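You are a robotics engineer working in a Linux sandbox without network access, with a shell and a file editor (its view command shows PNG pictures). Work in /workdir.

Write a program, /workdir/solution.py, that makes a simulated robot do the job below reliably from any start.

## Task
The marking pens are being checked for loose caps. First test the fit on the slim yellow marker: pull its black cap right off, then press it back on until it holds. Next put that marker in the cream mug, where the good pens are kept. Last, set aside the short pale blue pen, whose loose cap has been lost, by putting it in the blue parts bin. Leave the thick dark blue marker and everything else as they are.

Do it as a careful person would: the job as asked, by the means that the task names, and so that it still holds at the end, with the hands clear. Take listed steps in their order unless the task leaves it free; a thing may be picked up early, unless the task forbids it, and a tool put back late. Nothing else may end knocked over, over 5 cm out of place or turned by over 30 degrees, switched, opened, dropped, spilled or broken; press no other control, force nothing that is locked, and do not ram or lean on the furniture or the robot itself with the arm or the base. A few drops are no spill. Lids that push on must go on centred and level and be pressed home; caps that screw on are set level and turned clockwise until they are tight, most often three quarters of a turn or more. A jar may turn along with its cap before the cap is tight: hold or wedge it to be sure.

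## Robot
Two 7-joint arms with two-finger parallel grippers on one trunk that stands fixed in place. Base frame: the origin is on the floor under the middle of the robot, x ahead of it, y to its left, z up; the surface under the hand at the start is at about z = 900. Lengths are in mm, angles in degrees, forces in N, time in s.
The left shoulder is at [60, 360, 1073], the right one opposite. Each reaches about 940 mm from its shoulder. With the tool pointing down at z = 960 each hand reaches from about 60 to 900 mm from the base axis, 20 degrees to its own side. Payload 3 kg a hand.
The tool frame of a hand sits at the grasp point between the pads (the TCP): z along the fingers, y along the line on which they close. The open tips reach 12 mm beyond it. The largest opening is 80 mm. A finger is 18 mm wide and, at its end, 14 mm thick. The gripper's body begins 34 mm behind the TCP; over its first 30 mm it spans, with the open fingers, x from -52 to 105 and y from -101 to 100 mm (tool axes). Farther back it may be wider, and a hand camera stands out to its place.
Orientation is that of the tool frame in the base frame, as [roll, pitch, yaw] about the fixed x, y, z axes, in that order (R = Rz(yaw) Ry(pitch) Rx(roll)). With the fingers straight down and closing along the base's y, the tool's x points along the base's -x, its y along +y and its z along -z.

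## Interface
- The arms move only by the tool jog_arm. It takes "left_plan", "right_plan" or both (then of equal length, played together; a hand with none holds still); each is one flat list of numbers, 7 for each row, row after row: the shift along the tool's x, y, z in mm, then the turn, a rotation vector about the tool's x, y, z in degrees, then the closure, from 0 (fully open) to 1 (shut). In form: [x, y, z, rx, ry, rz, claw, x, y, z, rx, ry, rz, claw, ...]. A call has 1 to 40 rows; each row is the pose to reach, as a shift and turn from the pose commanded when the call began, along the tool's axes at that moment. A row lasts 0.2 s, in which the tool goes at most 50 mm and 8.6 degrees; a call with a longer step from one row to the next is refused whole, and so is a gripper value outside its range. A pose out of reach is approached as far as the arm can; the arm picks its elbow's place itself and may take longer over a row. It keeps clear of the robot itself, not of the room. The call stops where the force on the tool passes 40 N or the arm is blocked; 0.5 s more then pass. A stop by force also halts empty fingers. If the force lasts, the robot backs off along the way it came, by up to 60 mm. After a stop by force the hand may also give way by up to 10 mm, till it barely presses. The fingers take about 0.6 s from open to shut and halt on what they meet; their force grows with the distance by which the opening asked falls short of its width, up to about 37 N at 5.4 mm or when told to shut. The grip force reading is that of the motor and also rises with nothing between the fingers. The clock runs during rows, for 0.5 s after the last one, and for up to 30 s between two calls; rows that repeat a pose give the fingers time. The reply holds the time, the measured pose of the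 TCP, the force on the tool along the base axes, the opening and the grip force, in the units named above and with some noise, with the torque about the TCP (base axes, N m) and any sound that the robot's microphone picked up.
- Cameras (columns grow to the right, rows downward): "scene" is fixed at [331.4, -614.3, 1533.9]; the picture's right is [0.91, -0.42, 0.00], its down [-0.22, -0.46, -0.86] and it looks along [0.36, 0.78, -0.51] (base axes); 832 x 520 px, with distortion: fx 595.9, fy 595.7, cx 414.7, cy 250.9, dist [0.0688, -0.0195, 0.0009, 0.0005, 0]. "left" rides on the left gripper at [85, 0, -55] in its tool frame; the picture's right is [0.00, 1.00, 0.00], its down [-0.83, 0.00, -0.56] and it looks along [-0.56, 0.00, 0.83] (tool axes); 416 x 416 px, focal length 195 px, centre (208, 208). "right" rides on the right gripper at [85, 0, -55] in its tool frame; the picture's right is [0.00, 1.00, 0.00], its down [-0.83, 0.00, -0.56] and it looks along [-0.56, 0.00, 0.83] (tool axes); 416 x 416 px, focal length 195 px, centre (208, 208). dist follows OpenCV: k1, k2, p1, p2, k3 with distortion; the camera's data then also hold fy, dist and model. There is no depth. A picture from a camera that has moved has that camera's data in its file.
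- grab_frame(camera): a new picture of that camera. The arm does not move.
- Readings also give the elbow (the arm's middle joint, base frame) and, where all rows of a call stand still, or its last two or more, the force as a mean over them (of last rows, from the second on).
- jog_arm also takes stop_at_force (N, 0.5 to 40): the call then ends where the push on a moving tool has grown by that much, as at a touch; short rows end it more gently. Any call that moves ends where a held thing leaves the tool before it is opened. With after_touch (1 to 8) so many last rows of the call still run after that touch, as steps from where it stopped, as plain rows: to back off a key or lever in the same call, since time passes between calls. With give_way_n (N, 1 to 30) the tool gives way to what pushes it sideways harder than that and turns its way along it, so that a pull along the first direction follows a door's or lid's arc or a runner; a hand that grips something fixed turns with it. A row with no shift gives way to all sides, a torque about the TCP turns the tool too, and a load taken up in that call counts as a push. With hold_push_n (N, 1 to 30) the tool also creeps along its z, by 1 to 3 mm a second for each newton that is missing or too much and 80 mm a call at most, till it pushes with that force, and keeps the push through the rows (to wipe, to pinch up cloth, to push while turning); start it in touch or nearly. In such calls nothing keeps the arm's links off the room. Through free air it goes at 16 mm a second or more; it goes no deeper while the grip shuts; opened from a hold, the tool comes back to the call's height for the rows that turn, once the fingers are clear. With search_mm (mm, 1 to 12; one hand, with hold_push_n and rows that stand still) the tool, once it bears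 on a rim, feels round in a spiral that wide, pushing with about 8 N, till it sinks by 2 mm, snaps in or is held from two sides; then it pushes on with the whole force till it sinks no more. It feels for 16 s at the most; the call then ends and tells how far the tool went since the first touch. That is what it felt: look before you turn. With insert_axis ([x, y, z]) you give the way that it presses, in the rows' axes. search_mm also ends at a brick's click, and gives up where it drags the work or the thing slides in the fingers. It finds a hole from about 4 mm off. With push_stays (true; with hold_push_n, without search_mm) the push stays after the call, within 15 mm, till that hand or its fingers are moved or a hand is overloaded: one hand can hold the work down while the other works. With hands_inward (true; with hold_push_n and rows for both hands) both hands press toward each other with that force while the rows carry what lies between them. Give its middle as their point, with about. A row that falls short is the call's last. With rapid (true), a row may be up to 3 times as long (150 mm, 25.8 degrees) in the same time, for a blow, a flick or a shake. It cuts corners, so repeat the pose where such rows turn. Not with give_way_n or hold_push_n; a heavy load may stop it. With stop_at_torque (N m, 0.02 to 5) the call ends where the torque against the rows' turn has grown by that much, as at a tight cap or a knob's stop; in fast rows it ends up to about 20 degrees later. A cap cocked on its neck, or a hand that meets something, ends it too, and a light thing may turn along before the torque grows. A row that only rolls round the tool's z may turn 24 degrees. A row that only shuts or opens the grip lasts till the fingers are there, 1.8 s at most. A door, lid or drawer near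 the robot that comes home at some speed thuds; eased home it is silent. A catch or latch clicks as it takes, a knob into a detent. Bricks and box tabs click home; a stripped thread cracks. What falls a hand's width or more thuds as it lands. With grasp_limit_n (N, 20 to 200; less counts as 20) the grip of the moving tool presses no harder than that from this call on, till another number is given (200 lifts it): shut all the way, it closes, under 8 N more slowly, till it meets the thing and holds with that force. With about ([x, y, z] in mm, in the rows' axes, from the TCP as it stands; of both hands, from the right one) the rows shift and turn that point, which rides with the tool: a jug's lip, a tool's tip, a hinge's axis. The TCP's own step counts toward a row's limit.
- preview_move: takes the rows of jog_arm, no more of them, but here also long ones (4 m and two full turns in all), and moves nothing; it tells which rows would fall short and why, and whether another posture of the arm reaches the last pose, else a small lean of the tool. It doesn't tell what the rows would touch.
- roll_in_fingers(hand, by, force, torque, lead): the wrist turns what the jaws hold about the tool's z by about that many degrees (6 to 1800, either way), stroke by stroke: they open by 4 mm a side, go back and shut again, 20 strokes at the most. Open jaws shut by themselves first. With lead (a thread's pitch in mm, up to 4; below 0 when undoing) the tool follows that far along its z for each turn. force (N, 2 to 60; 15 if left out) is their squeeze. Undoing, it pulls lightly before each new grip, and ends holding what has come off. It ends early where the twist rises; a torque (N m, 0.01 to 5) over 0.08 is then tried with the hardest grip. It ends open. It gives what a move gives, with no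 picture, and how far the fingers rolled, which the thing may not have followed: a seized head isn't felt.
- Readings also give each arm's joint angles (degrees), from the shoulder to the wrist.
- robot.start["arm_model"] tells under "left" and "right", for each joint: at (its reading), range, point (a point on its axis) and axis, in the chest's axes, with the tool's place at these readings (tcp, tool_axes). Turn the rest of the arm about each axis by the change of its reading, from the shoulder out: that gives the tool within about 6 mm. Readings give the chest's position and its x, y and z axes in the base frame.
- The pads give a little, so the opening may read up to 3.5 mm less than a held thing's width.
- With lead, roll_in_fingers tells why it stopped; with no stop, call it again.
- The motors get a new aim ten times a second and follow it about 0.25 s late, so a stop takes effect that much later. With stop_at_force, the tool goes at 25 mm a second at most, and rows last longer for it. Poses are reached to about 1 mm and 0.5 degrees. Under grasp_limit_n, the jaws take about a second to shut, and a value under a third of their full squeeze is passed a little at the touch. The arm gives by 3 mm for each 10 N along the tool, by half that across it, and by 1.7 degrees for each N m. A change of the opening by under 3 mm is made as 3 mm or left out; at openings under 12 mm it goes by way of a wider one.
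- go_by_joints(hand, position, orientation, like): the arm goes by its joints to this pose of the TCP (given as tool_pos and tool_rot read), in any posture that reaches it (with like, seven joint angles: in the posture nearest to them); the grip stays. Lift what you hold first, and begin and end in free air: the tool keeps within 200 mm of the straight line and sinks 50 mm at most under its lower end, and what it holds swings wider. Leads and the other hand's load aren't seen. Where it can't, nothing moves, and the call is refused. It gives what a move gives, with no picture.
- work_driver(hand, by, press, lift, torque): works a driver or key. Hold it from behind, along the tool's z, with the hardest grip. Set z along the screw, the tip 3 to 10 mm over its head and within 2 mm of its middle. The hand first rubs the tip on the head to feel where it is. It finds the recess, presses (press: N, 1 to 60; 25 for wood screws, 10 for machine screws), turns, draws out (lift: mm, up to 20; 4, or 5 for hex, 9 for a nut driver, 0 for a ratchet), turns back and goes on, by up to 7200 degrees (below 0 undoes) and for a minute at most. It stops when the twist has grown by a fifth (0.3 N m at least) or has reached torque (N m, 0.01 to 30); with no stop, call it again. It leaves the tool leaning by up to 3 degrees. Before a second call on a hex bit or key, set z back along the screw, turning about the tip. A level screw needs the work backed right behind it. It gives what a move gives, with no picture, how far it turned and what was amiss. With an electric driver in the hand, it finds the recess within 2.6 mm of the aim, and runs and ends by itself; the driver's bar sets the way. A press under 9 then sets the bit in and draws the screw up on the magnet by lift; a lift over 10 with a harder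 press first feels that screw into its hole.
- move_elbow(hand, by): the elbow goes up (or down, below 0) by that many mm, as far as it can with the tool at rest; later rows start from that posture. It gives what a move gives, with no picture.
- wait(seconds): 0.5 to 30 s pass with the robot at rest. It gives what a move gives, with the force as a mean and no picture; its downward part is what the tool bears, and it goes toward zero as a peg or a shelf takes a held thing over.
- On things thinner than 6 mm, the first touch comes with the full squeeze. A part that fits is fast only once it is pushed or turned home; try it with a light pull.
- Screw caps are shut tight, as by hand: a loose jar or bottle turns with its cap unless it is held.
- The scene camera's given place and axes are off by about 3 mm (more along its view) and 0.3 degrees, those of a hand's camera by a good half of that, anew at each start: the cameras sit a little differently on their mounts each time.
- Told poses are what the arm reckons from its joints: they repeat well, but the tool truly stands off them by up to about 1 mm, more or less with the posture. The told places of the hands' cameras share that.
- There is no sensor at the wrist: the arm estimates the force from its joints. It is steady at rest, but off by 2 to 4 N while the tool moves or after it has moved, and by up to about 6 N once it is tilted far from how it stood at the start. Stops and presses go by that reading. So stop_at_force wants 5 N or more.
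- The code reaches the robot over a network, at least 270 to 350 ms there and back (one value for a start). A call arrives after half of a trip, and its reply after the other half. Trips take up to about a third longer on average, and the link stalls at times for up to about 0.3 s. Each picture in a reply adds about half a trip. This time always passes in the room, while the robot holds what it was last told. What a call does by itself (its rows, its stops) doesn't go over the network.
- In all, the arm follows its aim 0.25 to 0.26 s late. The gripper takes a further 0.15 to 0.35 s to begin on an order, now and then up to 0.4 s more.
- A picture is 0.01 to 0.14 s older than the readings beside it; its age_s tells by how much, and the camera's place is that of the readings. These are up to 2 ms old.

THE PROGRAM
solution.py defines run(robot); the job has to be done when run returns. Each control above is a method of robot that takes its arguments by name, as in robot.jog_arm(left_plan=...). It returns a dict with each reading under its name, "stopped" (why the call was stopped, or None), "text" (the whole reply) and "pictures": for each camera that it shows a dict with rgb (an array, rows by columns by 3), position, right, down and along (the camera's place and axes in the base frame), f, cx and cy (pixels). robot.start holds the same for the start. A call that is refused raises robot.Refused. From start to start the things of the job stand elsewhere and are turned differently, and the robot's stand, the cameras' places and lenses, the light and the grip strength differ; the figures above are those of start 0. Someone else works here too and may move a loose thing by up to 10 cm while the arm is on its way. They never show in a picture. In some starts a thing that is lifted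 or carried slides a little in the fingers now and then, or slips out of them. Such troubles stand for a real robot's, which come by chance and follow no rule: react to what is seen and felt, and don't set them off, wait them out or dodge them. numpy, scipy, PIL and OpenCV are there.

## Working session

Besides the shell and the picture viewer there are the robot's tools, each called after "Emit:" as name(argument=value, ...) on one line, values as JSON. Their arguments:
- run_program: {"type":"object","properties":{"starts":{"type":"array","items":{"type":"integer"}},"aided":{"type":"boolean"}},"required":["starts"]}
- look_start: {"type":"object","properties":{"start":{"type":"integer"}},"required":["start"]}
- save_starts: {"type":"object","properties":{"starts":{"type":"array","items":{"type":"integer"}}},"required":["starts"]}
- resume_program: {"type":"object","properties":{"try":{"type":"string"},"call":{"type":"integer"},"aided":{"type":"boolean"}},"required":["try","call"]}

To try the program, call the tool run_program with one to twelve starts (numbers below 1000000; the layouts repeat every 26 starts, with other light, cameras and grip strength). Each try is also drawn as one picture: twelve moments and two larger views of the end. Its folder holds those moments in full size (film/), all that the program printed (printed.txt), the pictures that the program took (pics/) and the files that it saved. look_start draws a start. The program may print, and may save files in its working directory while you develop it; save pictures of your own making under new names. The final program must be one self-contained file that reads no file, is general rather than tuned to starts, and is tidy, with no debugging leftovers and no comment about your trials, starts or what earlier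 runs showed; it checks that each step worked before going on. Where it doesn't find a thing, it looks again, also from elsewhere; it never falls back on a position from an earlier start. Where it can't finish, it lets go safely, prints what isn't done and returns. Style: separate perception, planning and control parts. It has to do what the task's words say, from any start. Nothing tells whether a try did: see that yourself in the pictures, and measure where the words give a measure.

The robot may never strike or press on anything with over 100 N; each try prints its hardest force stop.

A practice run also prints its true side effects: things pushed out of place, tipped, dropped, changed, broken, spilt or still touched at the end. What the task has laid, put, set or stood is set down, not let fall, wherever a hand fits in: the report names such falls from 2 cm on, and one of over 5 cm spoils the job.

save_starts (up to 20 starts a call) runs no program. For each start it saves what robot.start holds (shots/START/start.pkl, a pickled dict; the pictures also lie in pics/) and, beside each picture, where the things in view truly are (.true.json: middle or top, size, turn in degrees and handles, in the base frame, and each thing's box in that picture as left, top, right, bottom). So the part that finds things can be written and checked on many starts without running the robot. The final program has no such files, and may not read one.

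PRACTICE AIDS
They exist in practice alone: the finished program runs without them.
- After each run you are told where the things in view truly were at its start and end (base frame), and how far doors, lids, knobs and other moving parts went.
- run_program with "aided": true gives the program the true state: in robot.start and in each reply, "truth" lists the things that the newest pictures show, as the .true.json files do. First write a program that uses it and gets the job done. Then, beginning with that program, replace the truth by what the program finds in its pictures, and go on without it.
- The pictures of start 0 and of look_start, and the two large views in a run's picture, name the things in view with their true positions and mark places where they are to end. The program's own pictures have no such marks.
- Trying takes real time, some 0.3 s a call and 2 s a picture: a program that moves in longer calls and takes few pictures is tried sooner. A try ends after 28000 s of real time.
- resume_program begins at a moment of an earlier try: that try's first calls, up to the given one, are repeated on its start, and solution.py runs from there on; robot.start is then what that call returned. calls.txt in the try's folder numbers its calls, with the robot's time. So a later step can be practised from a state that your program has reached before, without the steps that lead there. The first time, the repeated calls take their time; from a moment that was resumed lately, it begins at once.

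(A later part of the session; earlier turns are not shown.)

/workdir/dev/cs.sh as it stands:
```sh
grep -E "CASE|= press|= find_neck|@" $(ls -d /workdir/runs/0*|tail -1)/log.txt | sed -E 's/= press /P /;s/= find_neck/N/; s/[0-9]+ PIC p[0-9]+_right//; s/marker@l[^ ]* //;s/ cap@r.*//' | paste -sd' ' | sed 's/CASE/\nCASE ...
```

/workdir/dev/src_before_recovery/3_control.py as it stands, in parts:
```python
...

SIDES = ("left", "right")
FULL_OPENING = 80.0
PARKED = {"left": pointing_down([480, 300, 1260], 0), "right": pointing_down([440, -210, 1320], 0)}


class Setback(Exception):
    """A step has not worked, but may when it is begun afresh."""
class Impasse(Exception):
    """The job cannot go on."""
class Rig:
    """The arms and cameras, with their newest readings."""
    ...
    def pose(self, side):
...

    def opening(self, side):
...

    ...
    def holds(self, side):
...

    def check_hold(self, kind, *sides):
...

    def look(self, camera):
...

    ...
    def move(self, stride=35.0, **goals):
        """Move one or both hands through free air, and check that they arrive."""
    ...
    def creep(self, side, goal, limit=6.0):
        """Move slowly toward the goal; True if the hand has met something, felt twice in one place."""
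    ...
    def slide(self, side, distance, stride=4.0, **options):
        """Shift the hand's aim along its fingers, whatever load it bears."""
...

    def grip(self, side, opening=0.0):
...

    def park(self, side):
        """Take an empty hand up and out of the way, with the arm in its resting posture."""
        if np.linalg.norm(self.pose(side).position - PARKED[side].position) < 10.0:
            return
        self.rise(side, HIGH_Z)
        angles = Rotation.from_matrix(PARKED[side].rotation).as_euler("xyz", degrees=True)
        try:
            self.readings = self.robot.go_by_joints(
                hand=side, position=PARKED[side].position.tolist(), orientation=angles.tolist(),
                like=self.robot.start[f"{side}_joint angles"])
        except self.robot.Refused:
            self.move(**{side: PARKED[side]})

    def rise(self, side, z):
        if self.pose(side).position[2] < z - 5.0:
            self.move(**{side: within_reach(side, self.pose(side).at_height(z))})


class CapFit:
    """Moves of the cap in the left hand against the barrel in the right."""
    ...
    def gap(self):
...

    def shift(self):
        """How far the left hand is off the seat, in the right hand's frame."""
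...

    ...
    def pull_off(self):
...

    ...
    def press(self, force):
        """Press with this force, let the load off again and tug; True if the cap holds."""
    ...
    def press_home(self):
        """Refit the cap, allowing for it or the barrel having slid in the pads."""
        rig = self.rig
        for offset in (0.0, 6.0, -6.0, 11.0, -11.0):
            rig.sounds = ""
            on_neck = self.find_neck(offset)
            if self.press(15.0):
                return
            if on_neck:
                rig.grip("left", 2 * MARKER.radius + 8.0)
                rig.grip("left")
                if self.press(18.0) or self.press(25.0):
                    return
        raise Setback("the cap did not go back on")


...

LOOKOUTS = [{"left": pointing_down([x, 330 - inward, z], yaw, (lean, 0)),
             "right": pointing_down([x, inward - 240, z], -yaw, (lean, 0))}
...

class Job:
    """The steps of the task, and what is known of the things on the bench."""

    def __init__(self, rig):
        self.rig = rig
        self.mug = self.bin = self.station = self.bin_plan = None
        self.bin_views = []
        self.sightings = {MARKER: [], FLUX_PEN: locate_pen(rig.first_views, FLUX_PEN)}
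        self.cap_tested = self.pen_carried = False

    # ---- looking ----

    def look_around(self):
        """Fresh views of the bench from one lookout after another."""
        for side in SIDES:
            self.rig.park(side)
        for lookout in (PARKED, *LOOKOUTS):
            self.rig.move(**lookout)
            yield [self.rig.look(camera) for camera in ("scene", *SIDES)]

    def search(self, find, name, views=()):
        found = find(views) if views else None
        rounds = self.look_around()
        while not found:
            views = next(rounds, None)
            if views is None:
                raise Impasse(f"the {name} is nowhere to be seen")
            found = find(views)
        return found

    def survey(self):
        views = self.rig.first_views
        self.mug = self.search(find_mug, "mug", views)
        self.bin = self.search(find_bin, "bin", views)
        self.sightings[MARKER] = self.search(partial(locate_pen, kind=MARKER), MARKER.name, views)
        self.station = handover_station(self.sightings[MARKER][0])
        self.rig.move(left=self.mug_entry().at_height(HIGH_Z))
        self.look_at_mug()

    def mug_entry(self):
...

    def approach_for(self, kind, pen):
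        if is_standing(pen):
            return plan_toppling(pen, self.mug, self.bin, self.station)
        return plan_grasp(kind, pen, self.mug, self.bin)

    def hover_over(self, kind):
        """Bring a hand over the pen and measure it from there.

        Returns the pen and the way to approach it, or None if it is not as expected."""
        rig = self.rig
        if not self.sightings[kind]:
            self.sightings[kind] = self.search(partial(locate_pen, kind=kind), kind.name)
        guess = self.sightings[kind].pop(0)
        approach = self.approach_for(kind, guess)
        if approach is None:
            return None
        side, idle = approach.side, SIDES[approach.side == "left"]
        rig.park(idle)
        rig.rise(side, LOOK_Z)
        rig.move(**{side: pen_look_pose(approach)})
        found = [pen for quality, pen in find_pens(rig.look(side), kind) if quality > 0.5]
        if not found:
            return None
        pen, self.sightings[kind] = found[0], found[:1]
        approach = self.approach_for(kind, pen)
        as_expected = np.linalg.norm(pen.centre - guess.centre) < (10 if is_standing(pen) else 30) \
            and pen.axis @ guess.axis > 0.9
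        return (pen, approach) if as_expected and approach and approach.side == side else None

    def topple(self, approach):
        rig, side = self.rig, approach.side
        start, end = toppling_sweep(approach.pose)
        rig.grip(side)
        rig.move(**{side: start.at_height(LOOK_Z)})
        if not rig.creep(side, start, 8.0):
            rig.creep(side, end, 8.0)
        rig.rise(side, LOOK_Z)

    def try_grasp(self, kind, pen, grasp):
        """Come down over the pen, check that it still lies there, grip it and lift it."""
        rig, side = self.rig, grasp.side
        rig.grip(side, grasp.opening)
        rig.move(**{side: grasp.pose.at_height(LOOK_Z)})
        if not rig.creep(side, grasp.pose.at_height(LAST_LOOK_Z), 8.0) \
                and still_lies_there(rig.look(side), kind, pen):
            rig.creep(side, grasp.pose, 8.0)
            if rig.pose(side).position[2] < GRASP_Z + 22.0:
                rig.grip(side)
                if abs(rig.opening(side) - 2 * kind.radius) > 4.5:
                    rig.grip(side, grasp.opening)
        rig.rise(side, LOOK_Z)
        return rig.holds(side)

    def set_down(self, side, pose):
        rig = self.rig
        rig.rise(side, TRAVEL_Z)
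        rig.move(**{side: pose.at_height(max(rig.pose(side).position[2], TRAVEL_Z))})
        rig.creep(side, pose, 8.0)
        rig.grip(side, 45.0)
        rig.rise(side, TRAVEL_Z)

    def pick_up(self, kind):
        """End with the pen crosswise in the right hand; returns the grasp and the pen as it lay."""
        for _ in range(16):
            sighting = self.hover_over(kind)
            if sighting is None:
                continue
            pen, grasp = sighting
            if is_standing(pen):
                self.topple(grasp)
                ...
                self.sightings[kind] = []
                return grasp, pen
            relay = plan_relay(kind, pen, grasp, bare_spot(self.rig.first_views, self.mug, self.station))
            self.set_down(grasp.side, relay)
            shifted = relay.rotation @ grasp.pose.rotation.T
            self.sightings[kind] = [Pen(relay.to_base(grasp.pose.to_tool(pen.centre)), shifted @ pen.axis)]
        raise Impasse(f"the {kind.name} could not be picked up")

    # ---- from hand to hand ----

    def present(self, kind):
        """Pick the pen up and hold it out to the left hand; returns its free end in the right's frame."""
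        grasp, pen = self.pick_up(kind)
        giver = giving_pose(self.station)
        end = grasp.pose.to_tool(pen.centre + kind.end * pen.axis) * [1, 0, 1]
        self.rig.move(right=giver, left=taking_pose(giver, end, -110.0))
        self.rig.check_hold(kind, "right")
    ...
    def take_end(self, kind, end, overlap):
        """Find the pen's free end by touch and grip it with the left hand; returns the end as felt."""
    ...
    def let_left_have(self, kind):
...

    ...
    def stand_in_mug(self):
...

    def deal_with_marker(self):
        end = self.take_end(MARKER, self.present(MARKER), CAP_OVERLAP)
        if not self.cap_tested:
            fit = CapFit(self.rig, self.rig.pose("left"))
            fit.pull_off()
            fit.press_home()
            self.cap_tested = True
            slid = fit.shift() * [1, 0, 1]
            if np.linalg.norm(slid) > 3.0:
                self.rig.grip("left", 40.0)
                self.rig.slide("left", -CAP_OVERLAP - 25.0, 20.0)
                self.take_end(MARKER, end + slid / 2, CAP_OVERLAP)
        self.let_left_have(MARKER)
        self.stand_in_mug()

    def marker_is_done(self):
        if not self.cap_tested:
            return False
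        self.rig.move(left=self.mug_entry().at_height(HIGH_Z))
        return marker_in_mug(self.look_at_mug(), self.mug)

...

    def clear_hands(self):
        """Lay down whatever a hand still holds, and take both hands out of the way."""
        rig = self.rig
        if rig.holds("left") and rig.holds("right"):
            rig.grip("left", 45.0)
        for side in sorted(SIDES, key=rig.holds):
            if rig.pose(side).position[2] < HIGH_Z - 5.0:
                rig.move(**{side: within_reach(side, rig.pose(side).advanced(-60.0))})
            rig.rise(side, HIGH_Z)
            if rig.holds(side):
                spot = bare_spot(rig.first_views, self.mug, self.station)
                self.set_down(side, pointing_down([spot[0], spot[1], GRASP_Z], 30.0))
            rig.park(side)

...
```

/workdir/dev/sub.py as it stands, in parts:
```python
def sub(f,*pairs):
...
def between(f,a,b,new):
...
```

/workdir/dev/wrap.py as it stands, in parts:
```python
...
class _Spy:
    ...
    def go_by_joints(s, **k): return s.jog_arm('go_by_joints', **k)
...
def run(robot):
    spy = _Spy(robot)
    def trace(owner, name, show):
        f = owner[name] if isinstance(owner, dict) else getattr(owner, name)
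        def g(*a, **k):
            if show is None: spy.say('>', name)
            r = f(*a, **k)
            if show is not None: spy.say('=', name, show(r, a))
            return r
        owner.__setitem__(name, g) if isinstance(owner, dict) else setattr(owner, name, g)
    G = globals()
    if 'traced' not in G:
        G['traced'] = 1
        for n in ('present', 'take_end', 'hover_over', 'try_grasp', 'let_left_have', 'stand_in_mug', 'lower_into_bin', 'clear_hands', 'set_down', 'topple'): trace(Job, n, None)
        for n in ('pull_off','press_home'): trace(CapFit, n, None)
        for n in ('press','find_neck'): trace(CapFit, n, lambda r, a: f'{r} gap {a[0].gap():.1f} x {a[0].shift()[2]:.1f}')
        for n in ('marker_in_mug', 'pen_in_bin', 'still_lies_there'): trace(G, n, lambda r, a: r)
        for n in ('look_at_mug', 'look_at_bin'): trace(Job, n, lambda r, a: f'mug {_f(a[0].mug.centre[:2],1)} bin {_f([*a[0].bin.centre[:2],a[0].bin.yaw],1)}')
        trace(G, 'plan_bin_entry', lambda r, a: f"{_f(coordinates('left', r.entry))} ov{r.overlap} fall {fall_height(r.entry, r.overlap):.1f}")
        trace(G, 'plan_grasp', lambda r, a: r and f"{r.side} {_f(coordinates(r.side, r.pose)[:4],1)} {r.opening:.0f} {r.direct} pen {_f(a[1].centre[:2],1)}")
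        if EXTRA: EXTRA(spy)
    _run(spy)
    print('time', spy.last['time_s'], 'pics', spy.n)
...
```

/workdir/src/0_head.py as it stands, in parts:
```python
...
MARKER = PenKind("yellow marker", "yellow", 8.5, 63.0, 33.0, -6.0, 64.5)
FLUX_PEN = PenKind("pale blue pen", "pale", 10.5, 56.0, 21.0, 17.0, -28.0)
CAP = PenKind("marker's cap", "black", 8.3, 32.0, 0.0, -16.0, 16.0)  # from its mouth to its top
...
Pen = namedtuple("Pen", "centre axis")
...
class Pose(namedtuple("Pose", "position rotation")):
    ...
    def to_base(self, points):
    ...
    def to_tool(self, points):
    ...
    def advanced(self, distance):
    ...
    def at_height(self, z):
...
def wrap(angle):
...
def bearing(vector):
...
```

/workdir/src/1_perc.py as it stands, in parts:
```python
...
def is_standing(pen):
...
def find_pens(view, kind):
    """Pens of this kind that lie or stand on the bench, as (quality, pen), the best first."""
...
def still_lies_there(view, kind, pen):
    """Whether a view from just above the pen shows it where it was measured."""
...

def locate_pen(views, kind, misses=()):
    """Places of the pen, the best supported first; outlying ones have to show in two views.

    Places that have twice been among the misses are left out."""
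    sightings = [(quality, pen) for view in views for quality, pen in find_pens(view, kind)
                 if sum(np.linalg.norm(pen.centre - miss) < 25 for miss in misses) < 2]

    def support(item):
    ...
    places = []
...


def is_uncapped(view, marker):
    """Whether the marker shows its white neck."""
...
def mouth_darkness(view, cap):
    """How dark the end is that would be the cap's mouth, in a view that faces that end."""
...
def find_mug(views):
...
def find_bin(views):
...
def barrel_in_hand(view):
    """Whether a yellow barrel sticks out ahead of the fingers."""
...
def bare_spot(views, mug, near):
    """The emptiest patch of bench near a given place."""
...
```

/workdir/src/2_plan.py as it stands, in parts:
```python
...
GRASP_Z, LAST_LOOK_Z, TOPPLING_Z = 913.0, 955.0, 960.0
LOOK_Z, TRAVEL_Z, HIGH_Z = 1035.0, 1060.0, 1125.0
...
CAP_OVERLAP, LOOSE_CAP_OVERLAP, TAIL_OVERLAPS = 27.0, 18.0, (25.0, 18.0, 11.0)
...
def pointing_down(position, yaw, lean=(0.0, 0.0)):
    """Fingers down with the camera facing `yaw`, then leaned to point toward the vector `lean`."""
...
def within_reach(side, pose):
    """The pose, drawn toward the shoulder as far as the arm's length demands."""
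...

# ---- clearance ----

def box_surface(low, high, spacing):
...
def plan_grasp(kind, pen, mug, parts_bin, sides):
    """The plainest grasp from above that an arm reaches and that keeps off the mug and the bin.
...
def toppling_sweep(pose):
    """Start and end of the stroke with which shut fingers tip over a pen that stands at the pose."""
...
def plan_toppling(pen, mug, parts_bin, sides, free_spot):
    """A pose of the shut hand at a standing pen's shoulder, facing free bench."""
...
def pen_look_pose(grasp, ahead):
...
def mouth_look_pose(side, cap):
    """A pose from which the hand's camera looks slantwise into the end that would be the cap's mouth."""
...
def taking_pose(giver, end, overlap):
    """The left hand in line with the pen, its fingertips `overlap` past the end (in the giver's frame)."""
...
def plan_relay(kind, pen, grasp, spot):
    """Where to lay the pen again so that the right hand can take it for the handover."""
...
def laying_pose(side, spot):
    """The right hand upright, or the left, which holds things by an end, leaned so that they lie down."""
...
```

```bash
cd /workdir && python3 - <<'EOF'
import sys; sys.path.insert(0,'dev')
from sub import sub, between
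f='src/3_control.py'
sub(f,
('''    def park(self, side):
        """Take an empty hand up and out of the way, with the arm in its resting posture."""
        if np.linalg.norm(self.pose(side).position - PARKED[side].position) < 10.0:
            return
        self.rise(side, HIGH_Z)
        angles = Rotation.from_matrix(PARKED[side].rotation).as_euler("xyz", degrees=True)
        try:
            self.readings = self.robot.go_by_joints(
                hand=side, position=PARKED[side].position.tolist(), orientation=angles.tolist(),
                like=self.robot.start[f"{side}_joint angles"])
        except self.robot.Refused:
            self.move(**{side: PARKED[side]})
''','''    def park(self, side, clear_of=None):
        """Take a hand up and out of the way, with the arm in its resting posture."""
        goal = parking_pose(side, clear_of)
        if np.linalg.norm(self.pose(side).position - goal.position) < 10.0:
            return
        self.rise(side, HIGH_Z)
        angles = Rotation.from_matrix(goal.rotation).as_euler("xyz", degrees=True)
        try:
            self.readings = self.robot.go_by_joints(
                hand=side, position=goal.position.tolist(), orientation=angles.tolist(),
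                like=self.robot.start[f"{side}_joint angles"])
        except self.robot.Refused:
            self.move(**{side: goal})
'''),
('''PARKED = {"left": pointing_down([480, 300, 1260], 0), "right": pointing_down([440, -210, 1320], 0)}
''',''),
('''                if self.press(18.0) or self.press(25.0):
                    return
        raise''','''                if self.press(18.0) or self.press(25.0):
                    return
        rig.slide("left", self.gap() - 60.0, 8.0)
        raise'''),
)
between(f,'LOOKOUTS = [','    def survey(self):','''class Job:
    """The steps of the task, and what is known of the things on the bench."""

    def __init__(self, rig):
        self.rig = rig
        self.mug = self.bin = self.station = self.bin_plan = None
        self.bin_views = []
        self.sightings = {MARKER: [], CAP: [], FLUX_PEN: locate_pen(rig.first_views, FLUX_PEN)}
        self.cap_overlap = CAP_OVERLAP
        self.cap_in_doubt = self.cap_tested = self.pen_carried = False

    # ---- looking ----

    def look_around(self):
        """Fresh views of the bench from one lookout after another."""
        for side in SIDES:
            self.rig.park(side)
        for lookout in (PARKED, *LOOKOUTS):
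            self.rig.move(**lookout)
            yield [self.rig.look(camera) for camera in ("scene", *SIDES)]

    def search(self, find, name, views=()):
        found = find(views) if views else None
        rounds = self.look_around()
        while not found:
            views = next(rounds, None)
            if views is None:
                raise Impasse(f"the {name} is nowhere to be seen")
            found = find(views)
        return found

''')
between(f,'    def approach_for(self, kind, pen):','    def topple(self, approach):','''    def approach_for(self, kind, pen):
        sides = [side for side in ("right", "left") if not self.rig.holds(side)]
        if is_standing(pen):
            return plan_toppling(pen, self.mug, self.bin, sides, self.station)
        return plan_grasp(kind, pen, self.mug, self.bin, sides)

    def look_from(self, side, pose):
        rig = self.rig
        rig.park(OTHER[side], clear_of=pose)
        rig.rise(side, LOOK_Z)
        rig.move(**{side: pose})
        return rig.look(side)

    def orient_cap(self, side, cap):
        """Look into both ends of the cap to tell which of them is its mouth."""
        return max((cap, Pen(cap.centre, -cap.axis)), key=lambda option: mouth_darkness(
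            self.look_from(side, mouth_look_pose(side, option)), option))

    def measure(self, kind):
        """Find the pen and measure it from close by; returns it, its grasp and the view."""
        misses = []
        for attempt in range(14):
            if not self.sightings[kind]:
                self.sightings[kind] = self.search(partial(locate_pen, kind=kind, misses=misses), kind.name)
            guess = self.sightings[kind].pop(0)
            planned = self.approach_for(kind, guess)
            view = planned and self.look_from(planned.side, pen_look_pose(planned, (25, 0, 45)[attempt % 3]))
            found = [pen for quality, pen in find_pens(view, kind) if quality > 0.5] if view else []
            if not found:
                misses.append(guess.centre)
                continue
            pen, self.sightings[kind] = found[0], found[:1]
            if not is_same_place(kind, pen, guess):
                continue
            pen = self.orient_cap(planned.side, pen) if kind is CAP else pen
            approach = self.approach_for(kind, pen)
            if approach and is_standing(pen):
                self.topple(approach)
                self.sightings[kind] = []
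            elif approach and (approach.side == planned.side or kind is CAP):
                return pen, approach, view
        raise Impasse(f"the {kind.name} is not where a hand can get at it")

''')
between(f,'    def topple(self, approach):','    # ---- from hand to hand ----','''    def topple(self, approach):
        rig, side = self.rig, approach.side
        start, end = toppling_sweep(approach.pose)
        rig.park(OTHER[side], clear_of=start)
        rig.grip(side)
        rig.move(**{side: start.at_height(LOOK_Z)})
        if not rig.creep(side, start, 8.0):
            rig.creep(side, end, 8.0)
        rig.rise(side, LOOK_Z)

    def try_grasp(self, kind, pen, grasp):
        """Come down over the pen, check that it still lies there, grip it and lift it."""
        rig, side = self.rig, grasp.side
        rig.park(OTHER[side], clear_of=grasp.pose)
        rig.grip(side, grasp.opening)
        rig.move(**{side: grasp.pose.at_height(LOOK_Z)})
        blocked = rig.creep(side, grasp.pose.at_height(LAST_LOOK_Z), 8.0)
        if not blocked and still_lies_there(rig.look(side), kind, pen):
            blocked = rig.creep(side, grasp.pose, 8.0) and rig.pose(side).position[2] > GRASP_Z + 22.0
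            if not blocked:
                rig.grip(side)
                if abs(rig.opening(side) - 2 * kind.radius) > 4.5:
                    rig.grip(side, grasp.opening)
        rig.rise(side, LOOK_Z)
        if blocked:
            raise Setback(f"the hand met something on its way down to the {kind.name}")
        return rig.holds(side)

    def set_down(self, side, pose):
        rig = self.rig
        rig.rise(side, TRAVEL_Z)
        rig.park(OTHER[side], clear_of=pose)
        rig.move(**{side: pose.at_height(HIGH_Z)})
        rig.creep(side, pose, 8.0)
        rig.grip(side, 45.0)
        rig.rise(side, TRAVEL_Z)

    def pick_up(self, kind):
        """End with the pen crosswise in the right hand; returns the grasp and the pen as it lay."""
        for _ in range(10):
            pen, grasp, _ = self.measure(kind)
            if not self.try_grasp(kind, pen, grasp):
                continue
            if grasp.direct:
                self.sightings[kind] = []
                return grasp, pen
            spot = bare_spot([self.rig.look(camera) for camera in ("scene", OTHER[grasp.side])],
                             self.mug, self.station)
            relay = plan_relay(kind, pen, grasp, spot)
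            self.set_down(grasp.side, relay)
            shifted = relay.rotation @ grasp.pose.rotation.T
            self.sightings[kind] = [Pen(relay.to_base(grasp.pose.to_tool(pen.centre)), shifted @ pen.axis)]
        raise Impasse(f"the {kind.name} could not be picked up")

''')
between(f,'    def deal_with_marker(self):','    def marker_is_done(self):','''    def regain_cap(self):
        """After a setback in the test, get the cap into the left hand if it has come off."""
        if self.rig.holds("left"):
            return
        marker, _, view = self.measure(MARKER)
        if is_uncapped(view, marker):
            self.take_end(CAP, self.present(CAP), LOOSE_CAP_OVERLAP)
            self.cap_overlap = LOOSE_CAP_OVERLAP
            self.let_left_have(CAP)

    def test_cap(self, end, cap_is_off):
        """Pull the cap off, unless it is off already, and press it on; ends with it in the left hand."""
        rig = self.rig
        self.cap_in_doubt = True
        if cap_is_off:
            fit = CapFit(rig, taking_pose(rig.pose("right"), end, self.cap_overlap))
        else:
            end, self.cap_overlap = self.take_end(MARKER, end, CAP_OVERLAP), CAP_OVERLAP
            fit = CapFit(rig, rig.pose("left"))
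            fit.pull_off()
        fit.press_home()
        self.cap_in_doubt, self.cap_tested = False, True
        slid = fit.shift() * [1, 0, 1]
        if cap_is_off or np.linalg.norm(slid) > 3.0:
            rig.grip("left", 40.0)
            rig.slide("left", -CAP_OVERLAP - 25.0, 20.0)
            self.take_end(MARKER, end + slid / 2, CAP_OVERLAP)

    def deal_with_marker(self):
        if self.cap_in_doubt:
            self.regain_cap()
        cap_is_off = self.rig.holds("left")
        end = self.present(MARKER)
        if self.cap_tested:
            self.take_end(MARKER, end, CAP_OVERLAP)
        else:
            self.test_cap(end, cap_is_off)
        self.let_left_have(MARKER)
        self.stand_in_mug()

''')
s=open(f).read(); s=s[:s.index('    def clear_hands(self):')]+'''    # ---- setbacks ----

    def clear_hands(self, keep_cap=False):
        """Take both hands out of the way, see the bench afresh and lay down what they still hold."""
        rig = self.rig
        both_hold = rig.holds("left") and rig.holds("right")
        if both_hold and np.linalg.norm(rig.pose("left").position - rig.pose("right").position) < 85.0:
            rig.grip("left", 45.0)
        for side in sorted(SIDES, key=rig.holds):
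            rig.withdraw(side)
        for side in ("right", "left"):
            if rig.holds(side):
                views = {camera: rig.look(camera) for camera in ("scene", *SIDES)}
                if keep_cap and side == "left" and not both_hold and not barrel_in_hand(views["left"]):
                    continue
                self.set_down(side, laying_pose(side, bare_spot(views.values(), self.mug, self.station)))
                rig.park(side)

    def recover(self):
        self.clear_hands(keep_cap=self.cap_in_doubt)
        views = next(self.look_around())
        self.mug, self.bin = find_mug(views) or self.mug, find_bin(views) or self.bin

    def accomplish(self, step, is_done):
        """Carry out a step until it is seen to be done, beginning afresh after a setback."""
        action = step
        for _ in range(24):
            try:
                action()
                if is_done():
                    return
                action = step
            except Setback as setback:
                print(f"Setback: {setback}.")
                action = self.recover
        raise Impasse("there were too many setbacks")


def run(robot):
    job = Job(Rig(robot))
    remaining = ["test the marker's cap and put the marker in the mug", "put the pale blue pen in the bin"]
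    try:
        job.survey()
        job.accomplish(job.deal_with_marker, job.marker_is_done)
        remaining.pop(0)
        job.accomplish(job.deal_with_pen, job.pen_is_done)
        remaining.pop(0)
    except (Setback, Impasse) as trouble:
        print(f"Stopping, because {trouble}.")
    for _ in range(3):
        try:
            job.clear_hands()
            break
        except Setback as trouble:
            print(f"Setback while clearing the hands: {trouble}.")
    print("Not done: " + "; ".join(remaining) + "." if remaining else "The job is done.")
'''
open(f,'w').write(s)
sub(f,
('''SIDES = ("left", "right")
''','''SIDES, OTHER = ("left", "right"), {"left": "right", "right": "left"}
'''),
('''    def rise(self, side, z):
''','''    def withdraw(self, side):
        """Draw a hand back along its fingers from whatever it is at, and park it."""
        if self.pose(side).position[2] < HIGH_Z - 5.0:
            self.move(**{side: within_reach(side, self.pose(side).advanced(-60.0))})
        self.park(side)

    def rise(self, side, z):
'''))
sub('src/2_plan.py',
('''# ---- clearance ----
''','''# ---- waiting and looking ----

PARKED = {"left": pointing_down([480, 300, 1260], 0), "right": pointing_down([440, -210, 1320], 0)}
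PARKED_WIDE = {"left": pointing_down([420, 490, 1260], 0), "right": pointing_down([400, -420, 1320], 0)}
LOOKOUTS = [{"left": pointing_down([520, 250, 1220], 0, (8, 0)), "right": pointing_down([520, -160, 1220], 0, (8, 0))},
            {"left": PARKED["left"], "right": pointing_down([560, -20, 1080], 0)},
            {"left": pointing_down([560, 160, 1080], 0), "right": PARKED["right"]},
            {"left": pointing_down([660, 270, 1160], -20), "right": pointing_down([660, -180, 1160], 20)},
            {"left": pointing_down([430, 230, 1160], 0, (-10, 0)), "right": pointing_down([430, -140, 1160], 0, (-10, 0))}]


def parking_pose(side, clear_of=None):
    """Where a hand waits; farther out if the other is to work at a pose on its side."""
    near = clear_of is not None and np.linalg.norm((clear_of.position - PARKED[side].position)[:2]) < 215.0
    return (PARKED_WIDE if near else PARKED)[side]


# ---- clearance ----
'''))
sub('src/1_perc.py',
('''def locate_pen(views''','''def is_same_place(kind, pen, other):
    """Whether two sightings agree; a cap looks alike either way round."""
    alignment = abs(pen.axis @ other.axis) if kind is CAP else pen.axis @ other.axis
    return np.linalg.norm(pen.centre - other.centre) < (10 if is_standing(pen) else 30) and alignment > 0.9


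def locate_pen(views'''))
sub('dev/wrap.py',("'hover_over'","'measure', 'recover', 'regain_cap'"),("'still_lies_there'):","'still_lies_there', 'is_uncapped', 'barrel_in_hand'):"),
("        if EXTRA:","        trace(G, 'mouth_darkness', lambda r, a: f'{r:.2f} axis {bearing(a[1].axis):.0f}')\n        if EXTRA:"))
EOF
cat > dev/x7.py <<'EOF'
def EXTRA(spy):
    # drop the cap (odd layouts of the hook) or the barrel once, right after the pull
    pull = CapFit.pull_off; done = []
    def hooked(self):
        pull(self)
        if not done:
            done.append(1)
            for side in DROP: self.rig.grip(side, 40); self.rig.grip(side)
            self.rig.check_hold(MARKER, *SIDES)
    CapFit.pull_off = hooked
DROP = ['left']
EOF
./mk.sh dev/wrap.py dev/x7.py; python3 dev/t22.py | tr '|' '\n' | grep -c " F"
```

```text
16
```

Emit:
run_program(starts=[1,3,5,6,14,16], aided=true)

```text
start 1: the program ran to its end; ended at 286 s after 142 calls; force stops 0; side effects: none; picture: runs/021_start1/film.png
truly, at the start (base frame, mm): bullet marker middle [610.0, 18.0, 908.0], turned -90.0 degrees; mug middle [517.0, 141.0, 947.0], turned -175.0 degrees; flux pen middle [532.0, -129.0, 910.0], turned -67.0 degrees; parts bin middle [839.0, 43.0, 962.0], turned -68.0 degrees; kitchen scale tare button middle [664.0, -235.0, 919.0], slid to -0.0 (shut 0.0, open 2.0); aluminium block middle [610.0, -340.0, 915.0], turned -90.0 degrees; kitchen scale middle [750.0, -180.0, 909.0], turned -90.0 degrees; paint marker middle [517.0, 249.0, 912.0], turned -91.0 degrees; bullet marker cap middle [642.0, 33.0, 908.0], turned -134.0 degrees; paint marker cap middle [555.0, 273.0, 912.0], turned -136.0 degrees
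truly, at the end (base frame, mm): bullet marker middle [605.0, -45.0, 908.0], turned -65.0 degrees; mug middle [588.0, 98.0, 947.0], turned -166.0 degrees; flux pen middle [532.0, -129.0, 910.0], turned -67.0 degrees; parts bin middle [839.0, 43.0, 962.0], turned -68.0 degrees; paint marker middle [517.0, 249.0, 912.0], turned -91.0 degrees; paint marker cap middle [555.0, 273.0, 912.0], turned -136.0 degrees; bullet marker cap middle [551.0, 63.0, 916.0], turned -105.0 degrees
truly, parts that move: kitchen scale tare button slides from 0 (shut) to 2 (open) mm: -0 at the start, -0 to -0 on the way, -0 at the end; spray bottle trigger turns from 0 (shut) to 20 (open) degrees: -0 at the start, -0 to -0 on the way, -0 at the end
Setback: the yellow marker has slipped out of the left hand.
Stopping, because the marker's cap is not where a hand can get at it.
Not done: test the marker's cap and put the marker in the mug; put the pale blue pen in the bin.
time 285.5 pics 62

start 3: the program ran to its end; ended at 422 s after 180 calls; force stops 0; side effects: none; picture: runs/021_start3/film.png
truly, at the start (base frame, mm): bullet marker middle [610.0, -32.0, 908.0], turned -90.0 degrees; mug middle [677.0, 200.0, 947.0], turned 98.0 degrees; flux pen middle [532.0, -179.0, 910.0], turned -67.0 degrees; parts bin middle [850.0, 20.0, 962.0], turned -90.0 degrees; paint marker middle [517.0, 199.0, 912.0], turned -91.0 degrees; paint marker cap middle [555.0, 223.0, 912.0], turned -136.0 degrees; kitchen scale tare button middle [664.0, -285.0, 919.0], slid to -0.0 (shut 0.0, open 2.0)
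truly, at the end (base frame, mm): bullet marker middle [679.0, 177.0, 951.0], turned 136.0 degrees; mug middle [677.0, 200.0, 947.0], turned 98.0 degrees; flux pen middle [892.0, 33.0, 914.0], turned -64.0 degrees; parts bin middle [850.0, 20.0, 962.0], turned -90.0 degrees; bullet marker cap middle [679.0, 177.0, 986.0], turned -90.0 degrees; paint marker cap middle [555.0, 223.0, 912.0], turned -136.0 degrees; paint marker middle [517.0, 199.0, 912.0], turned -91.0 degrees; spray bottle trigger middle [883.0, 410.0, 1125.0], turned to -0.0 degrees (shut 0.0, open 20.0); guide rail middle [580.0, 550.0, 907.0], turned -90.0 degrees; sponge middle [750.0, 380.0, 916.0]; desk fan vanes middle [787.0, 614.0, 1165.0], turned to 0.0 degrees (shut 0.0, open 180.0)
truly, parts that move: kitchen scale tare button slides from 0 (shut) to 2 (open) mm: -0 at the start, -0 to -0 on the way, -0 at the end; spray bottle trigger turns from 0 (shut) to 20 (open) degrees: -0 at the start, -0 to -0 on the way, -0 at the end; desk fan vanes turns from 0 (shut) to 180 (open) degrees: 0 at the start, 0 to 0 on the way, 0 at the end; desk fan speed dial turns from 0 (shut) to 120 (open) degrees: 0 at the start, 0 to 0 on the way, 0 at the end
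Setback: the yellow marker has slipped out of the left hand.
The job is done.
time 421.6 pics 35

start 5: the program ran to its end; ended at 404 s after 180 calls; force stops 0; side effects: none; picture: runs/021_start5/film.png
truly, at the start (base frame, mm): bullet marker middle [610.0, 68.0, 908.0], turned -90.0 degrees; mug middle [646.0, 186.0, 947.0], turned 82.0 degrees; flux pen middle [532.0, -79.0, 910.0], turned -67.0 degrees; parts bin middle [852.0, 80.0, 962.0], turned -97.0 degrees; paint marker cap middle [555.0, 323.0, 912.0], turned -136.0 degrees; paint marker middle [517.0, 299.0, 912.0], turned -91.0 degrees; spray bottle trigger middle [883.0, 510.0, 1125.0], turned to -0.0 degrees (shut 0.0, open 20.0); sanding block middle [780.0, 320.0, 915.0], turned -85.0 degrees; aluminium block middle [610.0, -290.0, 915.0], turned -90.0 degrees; sponge middle [750.0, 480.0, 916.0]; kitchen scale tare button middle [664.0, -185.0, 919.0], slid to -0.0 (shut 0.0, open 2.0); desk fan vanes middle [787.0, 714.0, 1165.0], turned to 0.0 degrees (shut 0.0, open 180.0); bullet marker cap middle [642.0, 83.0, 908.0], turned -134.0 degrees; spray bottle middle [920.0, 510.0, 1035.0], turned 0.0 degrees
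truly, at the end (base frame, mm): bullet marker middle [645.0, 169.0, 951.0], turned 134.0 degrees; mug middle [646.0, 186.0, 947.0], turned 82.0 degrees; flux pen middle [921.0, 76.0, 914.0], turned 124.0 degrees; parts bin middle [852.0, 80.0, 962.0], turned -97.0 degrees; bullet marker cap middle [645.0, 169.0, 986.0], turned -32.0 degrees; paint marker middle [517.0, 299.0, 912.0], turned -91.0 degrees; paint marker cap middle [555.0, 323.0, 912.0], turned -136.0 degrees; aluminium block middle [610.0, -290.0, 915.0], turned -90.0 degrees
truly, parts that move: spray bottle trigger turns from 0 (shut) to 20 (open) degrees: -0 at the start, -0 to -0 on the way, -0 at the end; kitchen scale tare button slides from 0 (shut) to 2 (open) mm: -0 at the start, -0 to -0 on the way, -0 at the end; desk fan vanes turns from 0 (shut) to 180 (open) degrees: 0 at the start, 0 to 0 on the way, 0 at the end; desk fan speed dial turns from 0 (shut) to 120 (open) degrees: 0 at the start, 0 to 0 on the way, 0 at the end
Setback: the yellow marker has slipped out of the left hand.
The job is done.
time 404.3 pics 35

start 6: the program ran to its end; ended at 440 s after 200 calls; force stops 0; side effects: none; picture: runs/021_start6/film.png
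truly, at the start (base frame, mm): bullet marker middle [610.0, 18.0, 908.0], turned -90.0 degrees; mug middle [568.0, 135.0, 947.0], turned -26.0 degrees; flux pen middle [532.0, -129.0, 910.0], turned -67.0 degrees; parts bin middle [834.0, 67.0, 962.0], turned -84.0 degrees; paint marker middle [517.0, 249.0, 912.0], turned -91.0 degrees; paint marker cap middle [555.0, 273.0, 912.0], turned -136.0 degrees; kitchen scale tare button middle [664.0, -235.0, 919.0], slid to -0.0 (shut 0.0, open 2.0); aluminium block middle [610.0, -340.0, 915.0], turned -90.0 degrees; sanding block middle [780.0, 270.0, 915.0], turned -85.0 degrees; bullet marker cap middle [642.0, 33.0, 908.0], turned -134.0 degrees
truly, at the end (base frame, mm): mug middle [568.0, 135.0, 947.0], turned -26.0 degrees; flux pen middle [881.0, 81.0, 914.0], turned 136.0 degrees; parts bin middle [834.0, 67.0, 962.0], turned -84.0 degrees; bullet marker cap middle [552.0, 145.0, 986.0], turned -45.0 degrees; paint marker middle [517.0, 249.0, 912.0], turned -91.0 degrees; paint marker cap middle [555.0, 273.0, 912.0], turned -136.0 degrees
truly, parts that move: kitchen scale tare button slides from 0 (shut) to 2 (open) mm: -0 at the start, -0 to -0 on the way, -0 at the end
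Setback: a move was stopped (stopped in row 4 (right hand): the held thing left the tool; the commanded pose is now the measured one).
Setback: the yellow marker has slipped out of the left hand.
The job is done.
time 440.3 pics 40

start 14: the program ran to its end; ended at 455 s after 202 calls; force stops 0; side effects: none; picture: runs/021_start14/film.png
truly, at the start (base frame, mm): bullet marker middle [660.0, 18.0, 908.0], turned -90.0 degrees; mug middle [510.0, 92.0, 947.0], turned -66.0 degrees; flux pen middle [582.0, -129.0, 910.0], turned -67.0 degrees; parts bin middle [900.0, 70.0, 962.0], turned -90.0 degrees; aluminium block middle [660.0, -340.0, 915.0], turned -90.0 degrees; kitchen scale tare button middle [714.0, -235.0, 919.0], slid to -0.0 (shut 0.0, open 2.0); paint marker middle [567.0, 249.0, 912.0], turned -91.0 degrees; paint marker cap middle [605.0, 273.0, 912.0], turned -136.0 degrees
truly, at the end (base frame, mm): bullet marker middle [502.0, 107.0, 951.0], turned 135.0 degrees; mug middle [510.0, 92.0, 947.0], turned -66.0 degrees; flux pen middle [880.0, 60.0, 914.0], turned 126.0 degrees; parts bin middle [900.0, 70.0, 962.0], turned -90.0 degrees; bullet marker cap middle [502.0, 107.0, 986.0], turned 118.0 degrees; paint marker middle [567.0, 249.0, 912.0], turned -91.0 degrees; paint marker cap middle [605.0, 273.0, 912.0], turned -136.0 degrees
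truly, parts that move: kitchen scale tare button slides from 0 (shut) to 2 (open) mm: -0 at the start, -0 to -0 on the way, -0 at the end; spray bottle trigger turns from 0 (shut) to 20 (open) degrees: -0 at the start, -0 to -0 on the way, -0 at the end; desk fan speed dial turns from 0 (shut) to 120 (open) degrees: 0 at the start, 0 to 0 on the way, 0 at the end; desk fan vanes turns from 0 (shut) to 180 (open) degrees: 0 at the start, 0 to 0 on the way, 0 at the end
Setback: the yellow marker has slipped out of the left hand.
Setback: a move was stopped (stopped in row 4 (right hand): the held thing left the tool; the commanded pose is now the measured one).
The job is done.
time 454.5 pics 43

start 16: the program ran to its end; ended at 404 s after 182 calls; force stops 0; side effects: none; picture: runs/021_start16/film.png
truly, at the start (base frame, mm): bullet marker middle [660.0, 68.0, 908.0], turned -90.0 degrees; mug middle [628.0, 203.0, 947.0], turned -1.0 degrees; flux pen middle [582.0, -79.0, 910.0], turned -67.0 degrees; parts bin middle [869.0, 143.0, 962.0], turned -75.0 degrees; paint marker middle [567.0, 299.0, 912.0], turned -91.0 degrees; paint marker cap middle [605.0, 323.0, 912.0], turned -136.0 degrees; kitchen scale tare button middle [714.0, -185.0, 919.0], slid to -0.0 (shut 0.0, open 2.0); aluminium block middle [660.0, -290.0, 915.0], turned -90.0 degrees; bullet marker cap middle [692.0, 83.0, 908.0], turned -134.0 degrees; kitchen scale middle [800.0, -130.0, 909.0], turned -90.0 degrees
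truly, at the end (base frame, mm): bullet marker middle [610.0, 201.0, 951.0], turned 136.0 degrees; mug middle [628.0, 203.0, 947.0], turned -1.0 degrees; flux pen middle [888.0, 174.0, 914.0], turned 155.0 degrees; parts bin middle [869.0, 143.0, 962.0], turned -75.0 degrees; bullet marker cap middle [610.0, 201.0, 986.0], turned 146.0 degrees; paint marker middle [567.0, 299.0, 912.0], turned -91.0 degrees; paint marker cap middle [605.0, 323.0, 912.0], turned -136.0 degrees
truly, parts that move: kitchen scale tare button slides from 0 (shut) to 2 (open) mm: -0 at the start, -0 to -0 on the way, -0 at the end; spray bottle trigger turns from 0 (shut) to 20 (open) degrees: -0 at the start, -0 to -0 on the way, -0 at the end
Setback: the yellow marker has slipped out of the left hand.
Setback: a move was stopped (stopped in row 20 (right hand): the held thing left the tool; the commanded pose is now the measured one).
The job is done.
time 403.5 pics 37
```

```bash
cd /workdir && for s in 1 6 14 16; do echo "## $s"; grep -E "^(>|=)|thud|snap" runs/021_start$s/log.txt | sed -E 's/ F\[[^]]*\]//g; s/\.[0-9]+([],])/\1/g' | cut -c1-120 | awk '/lower_into_bin/{exit} {print}' | paste -sd'|' | cut -c1-2600; done; grep -h mouth runs/021*/log.txt | paste -sd' '
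```

```text
## 1
= look_at_mug mug [535,144] bin [839,39,22]|> present|> measure|= plan_grasp right [595,0,913,23] 59 True pen [596,13]|= plan_grasp right [596,-0,913,25] 59 True pen [596,13]|> try_grasp|= still_lies_there True|> take_end|> pull_off|23 t50 L[546,88,1122] w40.2 r[546,1,1041] w18.0  heard: thud|> recover|> clear_hands|> set_down|> regain_cap|> measure|= plan_grasp right [586,-55,913,29] 35 True pen [592,-52]|= plan_grasp right [587,-54,913,30] 35 True pen [592,-51]|= is_uncapped True|> present|> measure|= plan_grasp None|= plan_grasp None|= plan_grasp None|= plan_grasp right [579,-99,913,220] 35 True pen [567,-110]|= plan_grasp right [656,-106,913,-8] 35 True pen [672,-108]|= plan_grasp None|= plan_grasp left [574,-101,913,46] 35 False pen [563,-112]|= plan_grasp None|= plan_grasp left [571,-98,913,-124] 35 False pen [562,-111]|= plan_grasp None|= plan_grasp None|= plan_grasp right [410,227,913,-8] 35 True pen [426,225]|= plan_grasp left [648,-116,913,-92] 35 False pen [648,-116]|= plan_grasp right [413,227,913,-2] 35 True pen [429,227]|> clear_hands
## 6
= look_at_mug mug [552,144] bin [833,66,5]|> present|> measure|= plan_grasp right [600,-5,913,23] 71 True pen [598,13]|= plan_grasp right [599,-5,913,24] 71 True pen [597,13]|> try_grasp|= still_lies_there True|> recover|> clear_hands|> present|> measure|= plan_grasp right [601,-10,913,24] 80 True pen [597,13]|= plan_grasp right [595,-10,913,26] 35 True pen [600,-8]|> try_grasp|= still_lies_there True|> take_end|> pull_off|39 t81 L[550,87,1121] w40.3 r[549,1,1042] w16.8  heard: thud|> recover|> clear_hands|> set_down|> regain_cap|> measure|= plan_grasp right [465,-58,913,29] 35 True pen [470,-55]|= plan_grasp right [465,-51,913,29] 35 True pen [470,-49]|= is_uncapped True|> present|> measure|= plan_grasp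 left [554,-32,913,-88] 35 False pen [555,-48]|= mouth_darkness 0.85 axis 91|= mouth_darkness 0.97 axis -89|= plan_grasp left [554,-37,913,-89] 35 False pen [554,-53]|> try_grasp|= still_lies_there True|> set_down|> measure|= plan_grasp right [468,-116,913,120] 35 True pen [460,-102]|= mouth_darkness 0.81 axis -64|= mouth_darkness 0.84 axis 116|= plan_grasp right [465,-117,913,115] 35 True pen [458,-102]|> try_grasp|= still_lies_there True|> take_end|> let_left_have|> present|> measure|= plan_grasp right [465,-51,913,29] 35 True pen [470,-49]|= plan_grasp right [464,-52,913,31] 35 True pen [470,-49]|> try_grasp|= still_lies_there True|> press_home|= find_neck True gap 5.5 x 0.2|138 t304 L[550,50,1085] w16.0 r[550,-1,1039] w18.1  heard: snap|= press True gap 4.7 x 0.0|> take_end|> let_left_have|> stand_in_mug|= look_at_mug mug [551,145] bin [833,64,4]|= look_at_mug mug [551,145] bin [833,64,4]|= marker_in_mug True|= look_at_bin mug [551,145] bin [834,67,6]|= plan_bin_entry [847,101,962,-79,23,15] ov25.0 fall 25.3|> present|> measure|= plan_grasp right [537,-124,913,213] 39 True pen [523,-134]|= plan_grasp right [535,-128,913,214] 39 True pen [521,-138]|> try_grasp|= still_lies_there True|> take_end|> let_left_have
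## 14
= look_at_mug mug [503,109] bin [901,68,0]|> present|> measure|= plan_grasp right [639,11,913,26] 35 True pen [645,13]|= plan_grasp right [641,11,913,24] 35 True pen [647,13]|> try_grasp|= still_lies_there True|> take_end|> pull_off|23 t55 L[595,86,1121] w40.0 r[596,2,1042] w17.9  heard: thud|> recover|> clear_hands|> set_down|> regain_cap|> measure|= plan_grasp right [632,-55,913,26] 35 True pen [637,-53]|= plan_grasp right [634,-57,913,29] 35 True pen [639,-54]|= is_uncapped True|> present|> measure|= plan_grasp left [591,198,913,-100] 35 False pen [588,182]|= mouth_darkness 0.86 axis 76|= mouth_darkness 0.40 axis -104|= plan_grasp left [584,179,913,-103] 35 False pen [584,179]|> try_grasp|= still_lies_there True|> set_down|> measure|= plan_grasp right [523,-130,913,120] 35 True pen [515,-116]|= mouth_darkness 0.83 axis -61|= mouth_darkness 0.83 axis 119|= plan_grasp right [518,-128,913,119] 35 True pen [510,-114]|> try_grasp|= still_lies_there True|> take_end|> let_left_have|> present|> measure|= plan_grasp right [634,-57,913,29] 35 True pen [639,-54]|= plan_grasp right [634,-57,913,30] 35 True pen [639,-54]|> try_grasp|= still_lies_there True|> press_home|= find_neck True gap 1.5 x 2.9|123 t280 L[598,51,1078] w15.6 r[597,-0,1038] w17.9  heard: snap|= press True gap 0.6 x 3.6|> take_end|> let_left_have|> stand_in_mug|= look_at_mug mug [499,109] bin [901,67,0]|= look_at_mug mug [503,109] bin [901,67,0]|= marker_in_mug True|= look_at_bin mug [503,109] bin [899,69,1]|= plan_bin_entry [847,92,965,-93,18,6] ov25.0 fall 27.2|> present|> measure|= plan_grasp right [587,-123,913,213] 39 True pen [573,-133]|= plan_grasp right [587,-128,913,213] 39 True pen [573,-137]|> try_grasp|= still_lies_there True|> recover|> clear_hands|> present|> measure|= plan_grasp right [587,-128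,913,213] 39 True pen [573,-137]|= plan_grasp right [602,-132,913,211] 39 True pen [588,-141]|> try_grasp|= still_lies_there True|> take_end|> let_left_have
## 16
= look_at_mug mug [609,203] bin [869,140,12]|> present|> measure|= plan_grasp right [645,53,913,24] 47 True pen [648,61]|= plan_grasp right [647,49,913,24] 59 True pen [648,62]|> try_grasp|= still_lies_there True|> take_end|> pull_off|23 t52 L[600,135,1123] w39.8 r[600,50,1044] w16.0  heard: thud|> recover|> clear_hands|> set_down|> regain_cap|> measure|= plan_grasp right [540,-13,913,28] 35 True pen [545,-10]|= plan_grasp right [539,-12,913,30] 35 True pen [545,-9]|= is_uncapped True|> present|> measure|= plan_grasp right [593,96,913,71] 35 True pen [598,111]|= mouth_darkness 0.92 axis -109|= mouth_darkness 0.94 axis 71|= plan_grasp right [592,100,913,70] 35 True pen [597,115]|> try_grasp|= still_lies_there True|> take_end|> let_left_have|> present|> measure|= plan_grasp right [539,-12,913,30] 35 True pen [545,-9]|= plan_grasp right [540,-12,913,29] 35 True pen [545,-9]|> try_grasp|= still_lies_there True|> press_home|95 t216 L[601,99,1080] w16.0 r[600,49,1039] w17.9  the left tool went since the first touch: [2, 1, -4] heard: snap|= find_neck True gap -0.1 x 1.0|= press True gap -1.1 x 1.0|> take_end|> let_left_have|> stand_in_mug|= look_at_mug mug [609,203] bin [868,144,16]|= look_at_mug mug [611,202] bin [868,144,16]|= marker_in_mug True|= look_at_bin mug [611,202] bin [869,141,14]|= plan_bin_entry [877,177,962,-71,21,18] ov25.0 fall 25.3|> present|> measure|= plan_grasp right [587,-74,913,213] 39 True pen [573,-83]|= plan_grasp right [588,-76,913,213] 39 True pen [574,-85]|> try_grasp|= still_lies_there True|> recover|> clear_hands|> present|> measure|= plan_grasp right [619,-53,913,227] 80 True pen [628,-84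]|= plan_grasp right [619,-52,913,227] 80 True pen [628,-82]|> try_grasp|= still_lies_there True|> take_end|> let_left_have
= mouth_darkness 0.86 axis 76 = mouth_darkness 0.40 axis -104 = mouth_darkness 0.83 axis -61 = mouth_darkness 0.83 axis 119 = mouth_darkness 0.92 axis -109 = mouth_darkness 0.94 axis 71 = mouth_darkness 0.79 axis 89 = mouth_darkness 0.97 axis -91 = mouth_darkness 0.83 axis -60 = mouth_darkness 0.86 axis 120 = mouth_darkness 0.76 axis 87 = mouth_darkness 0.95 axis -93 = mouth_darkness 0.79 axis -46 = mouth_darkness 0.91 axis 134 = mouth_darkness 0.85 axis 91 = mouth_darkness 0.97 axis -89 = mouth_darkness 0.81 axis -64 = mouth_darkness 0.84 axis 116
```

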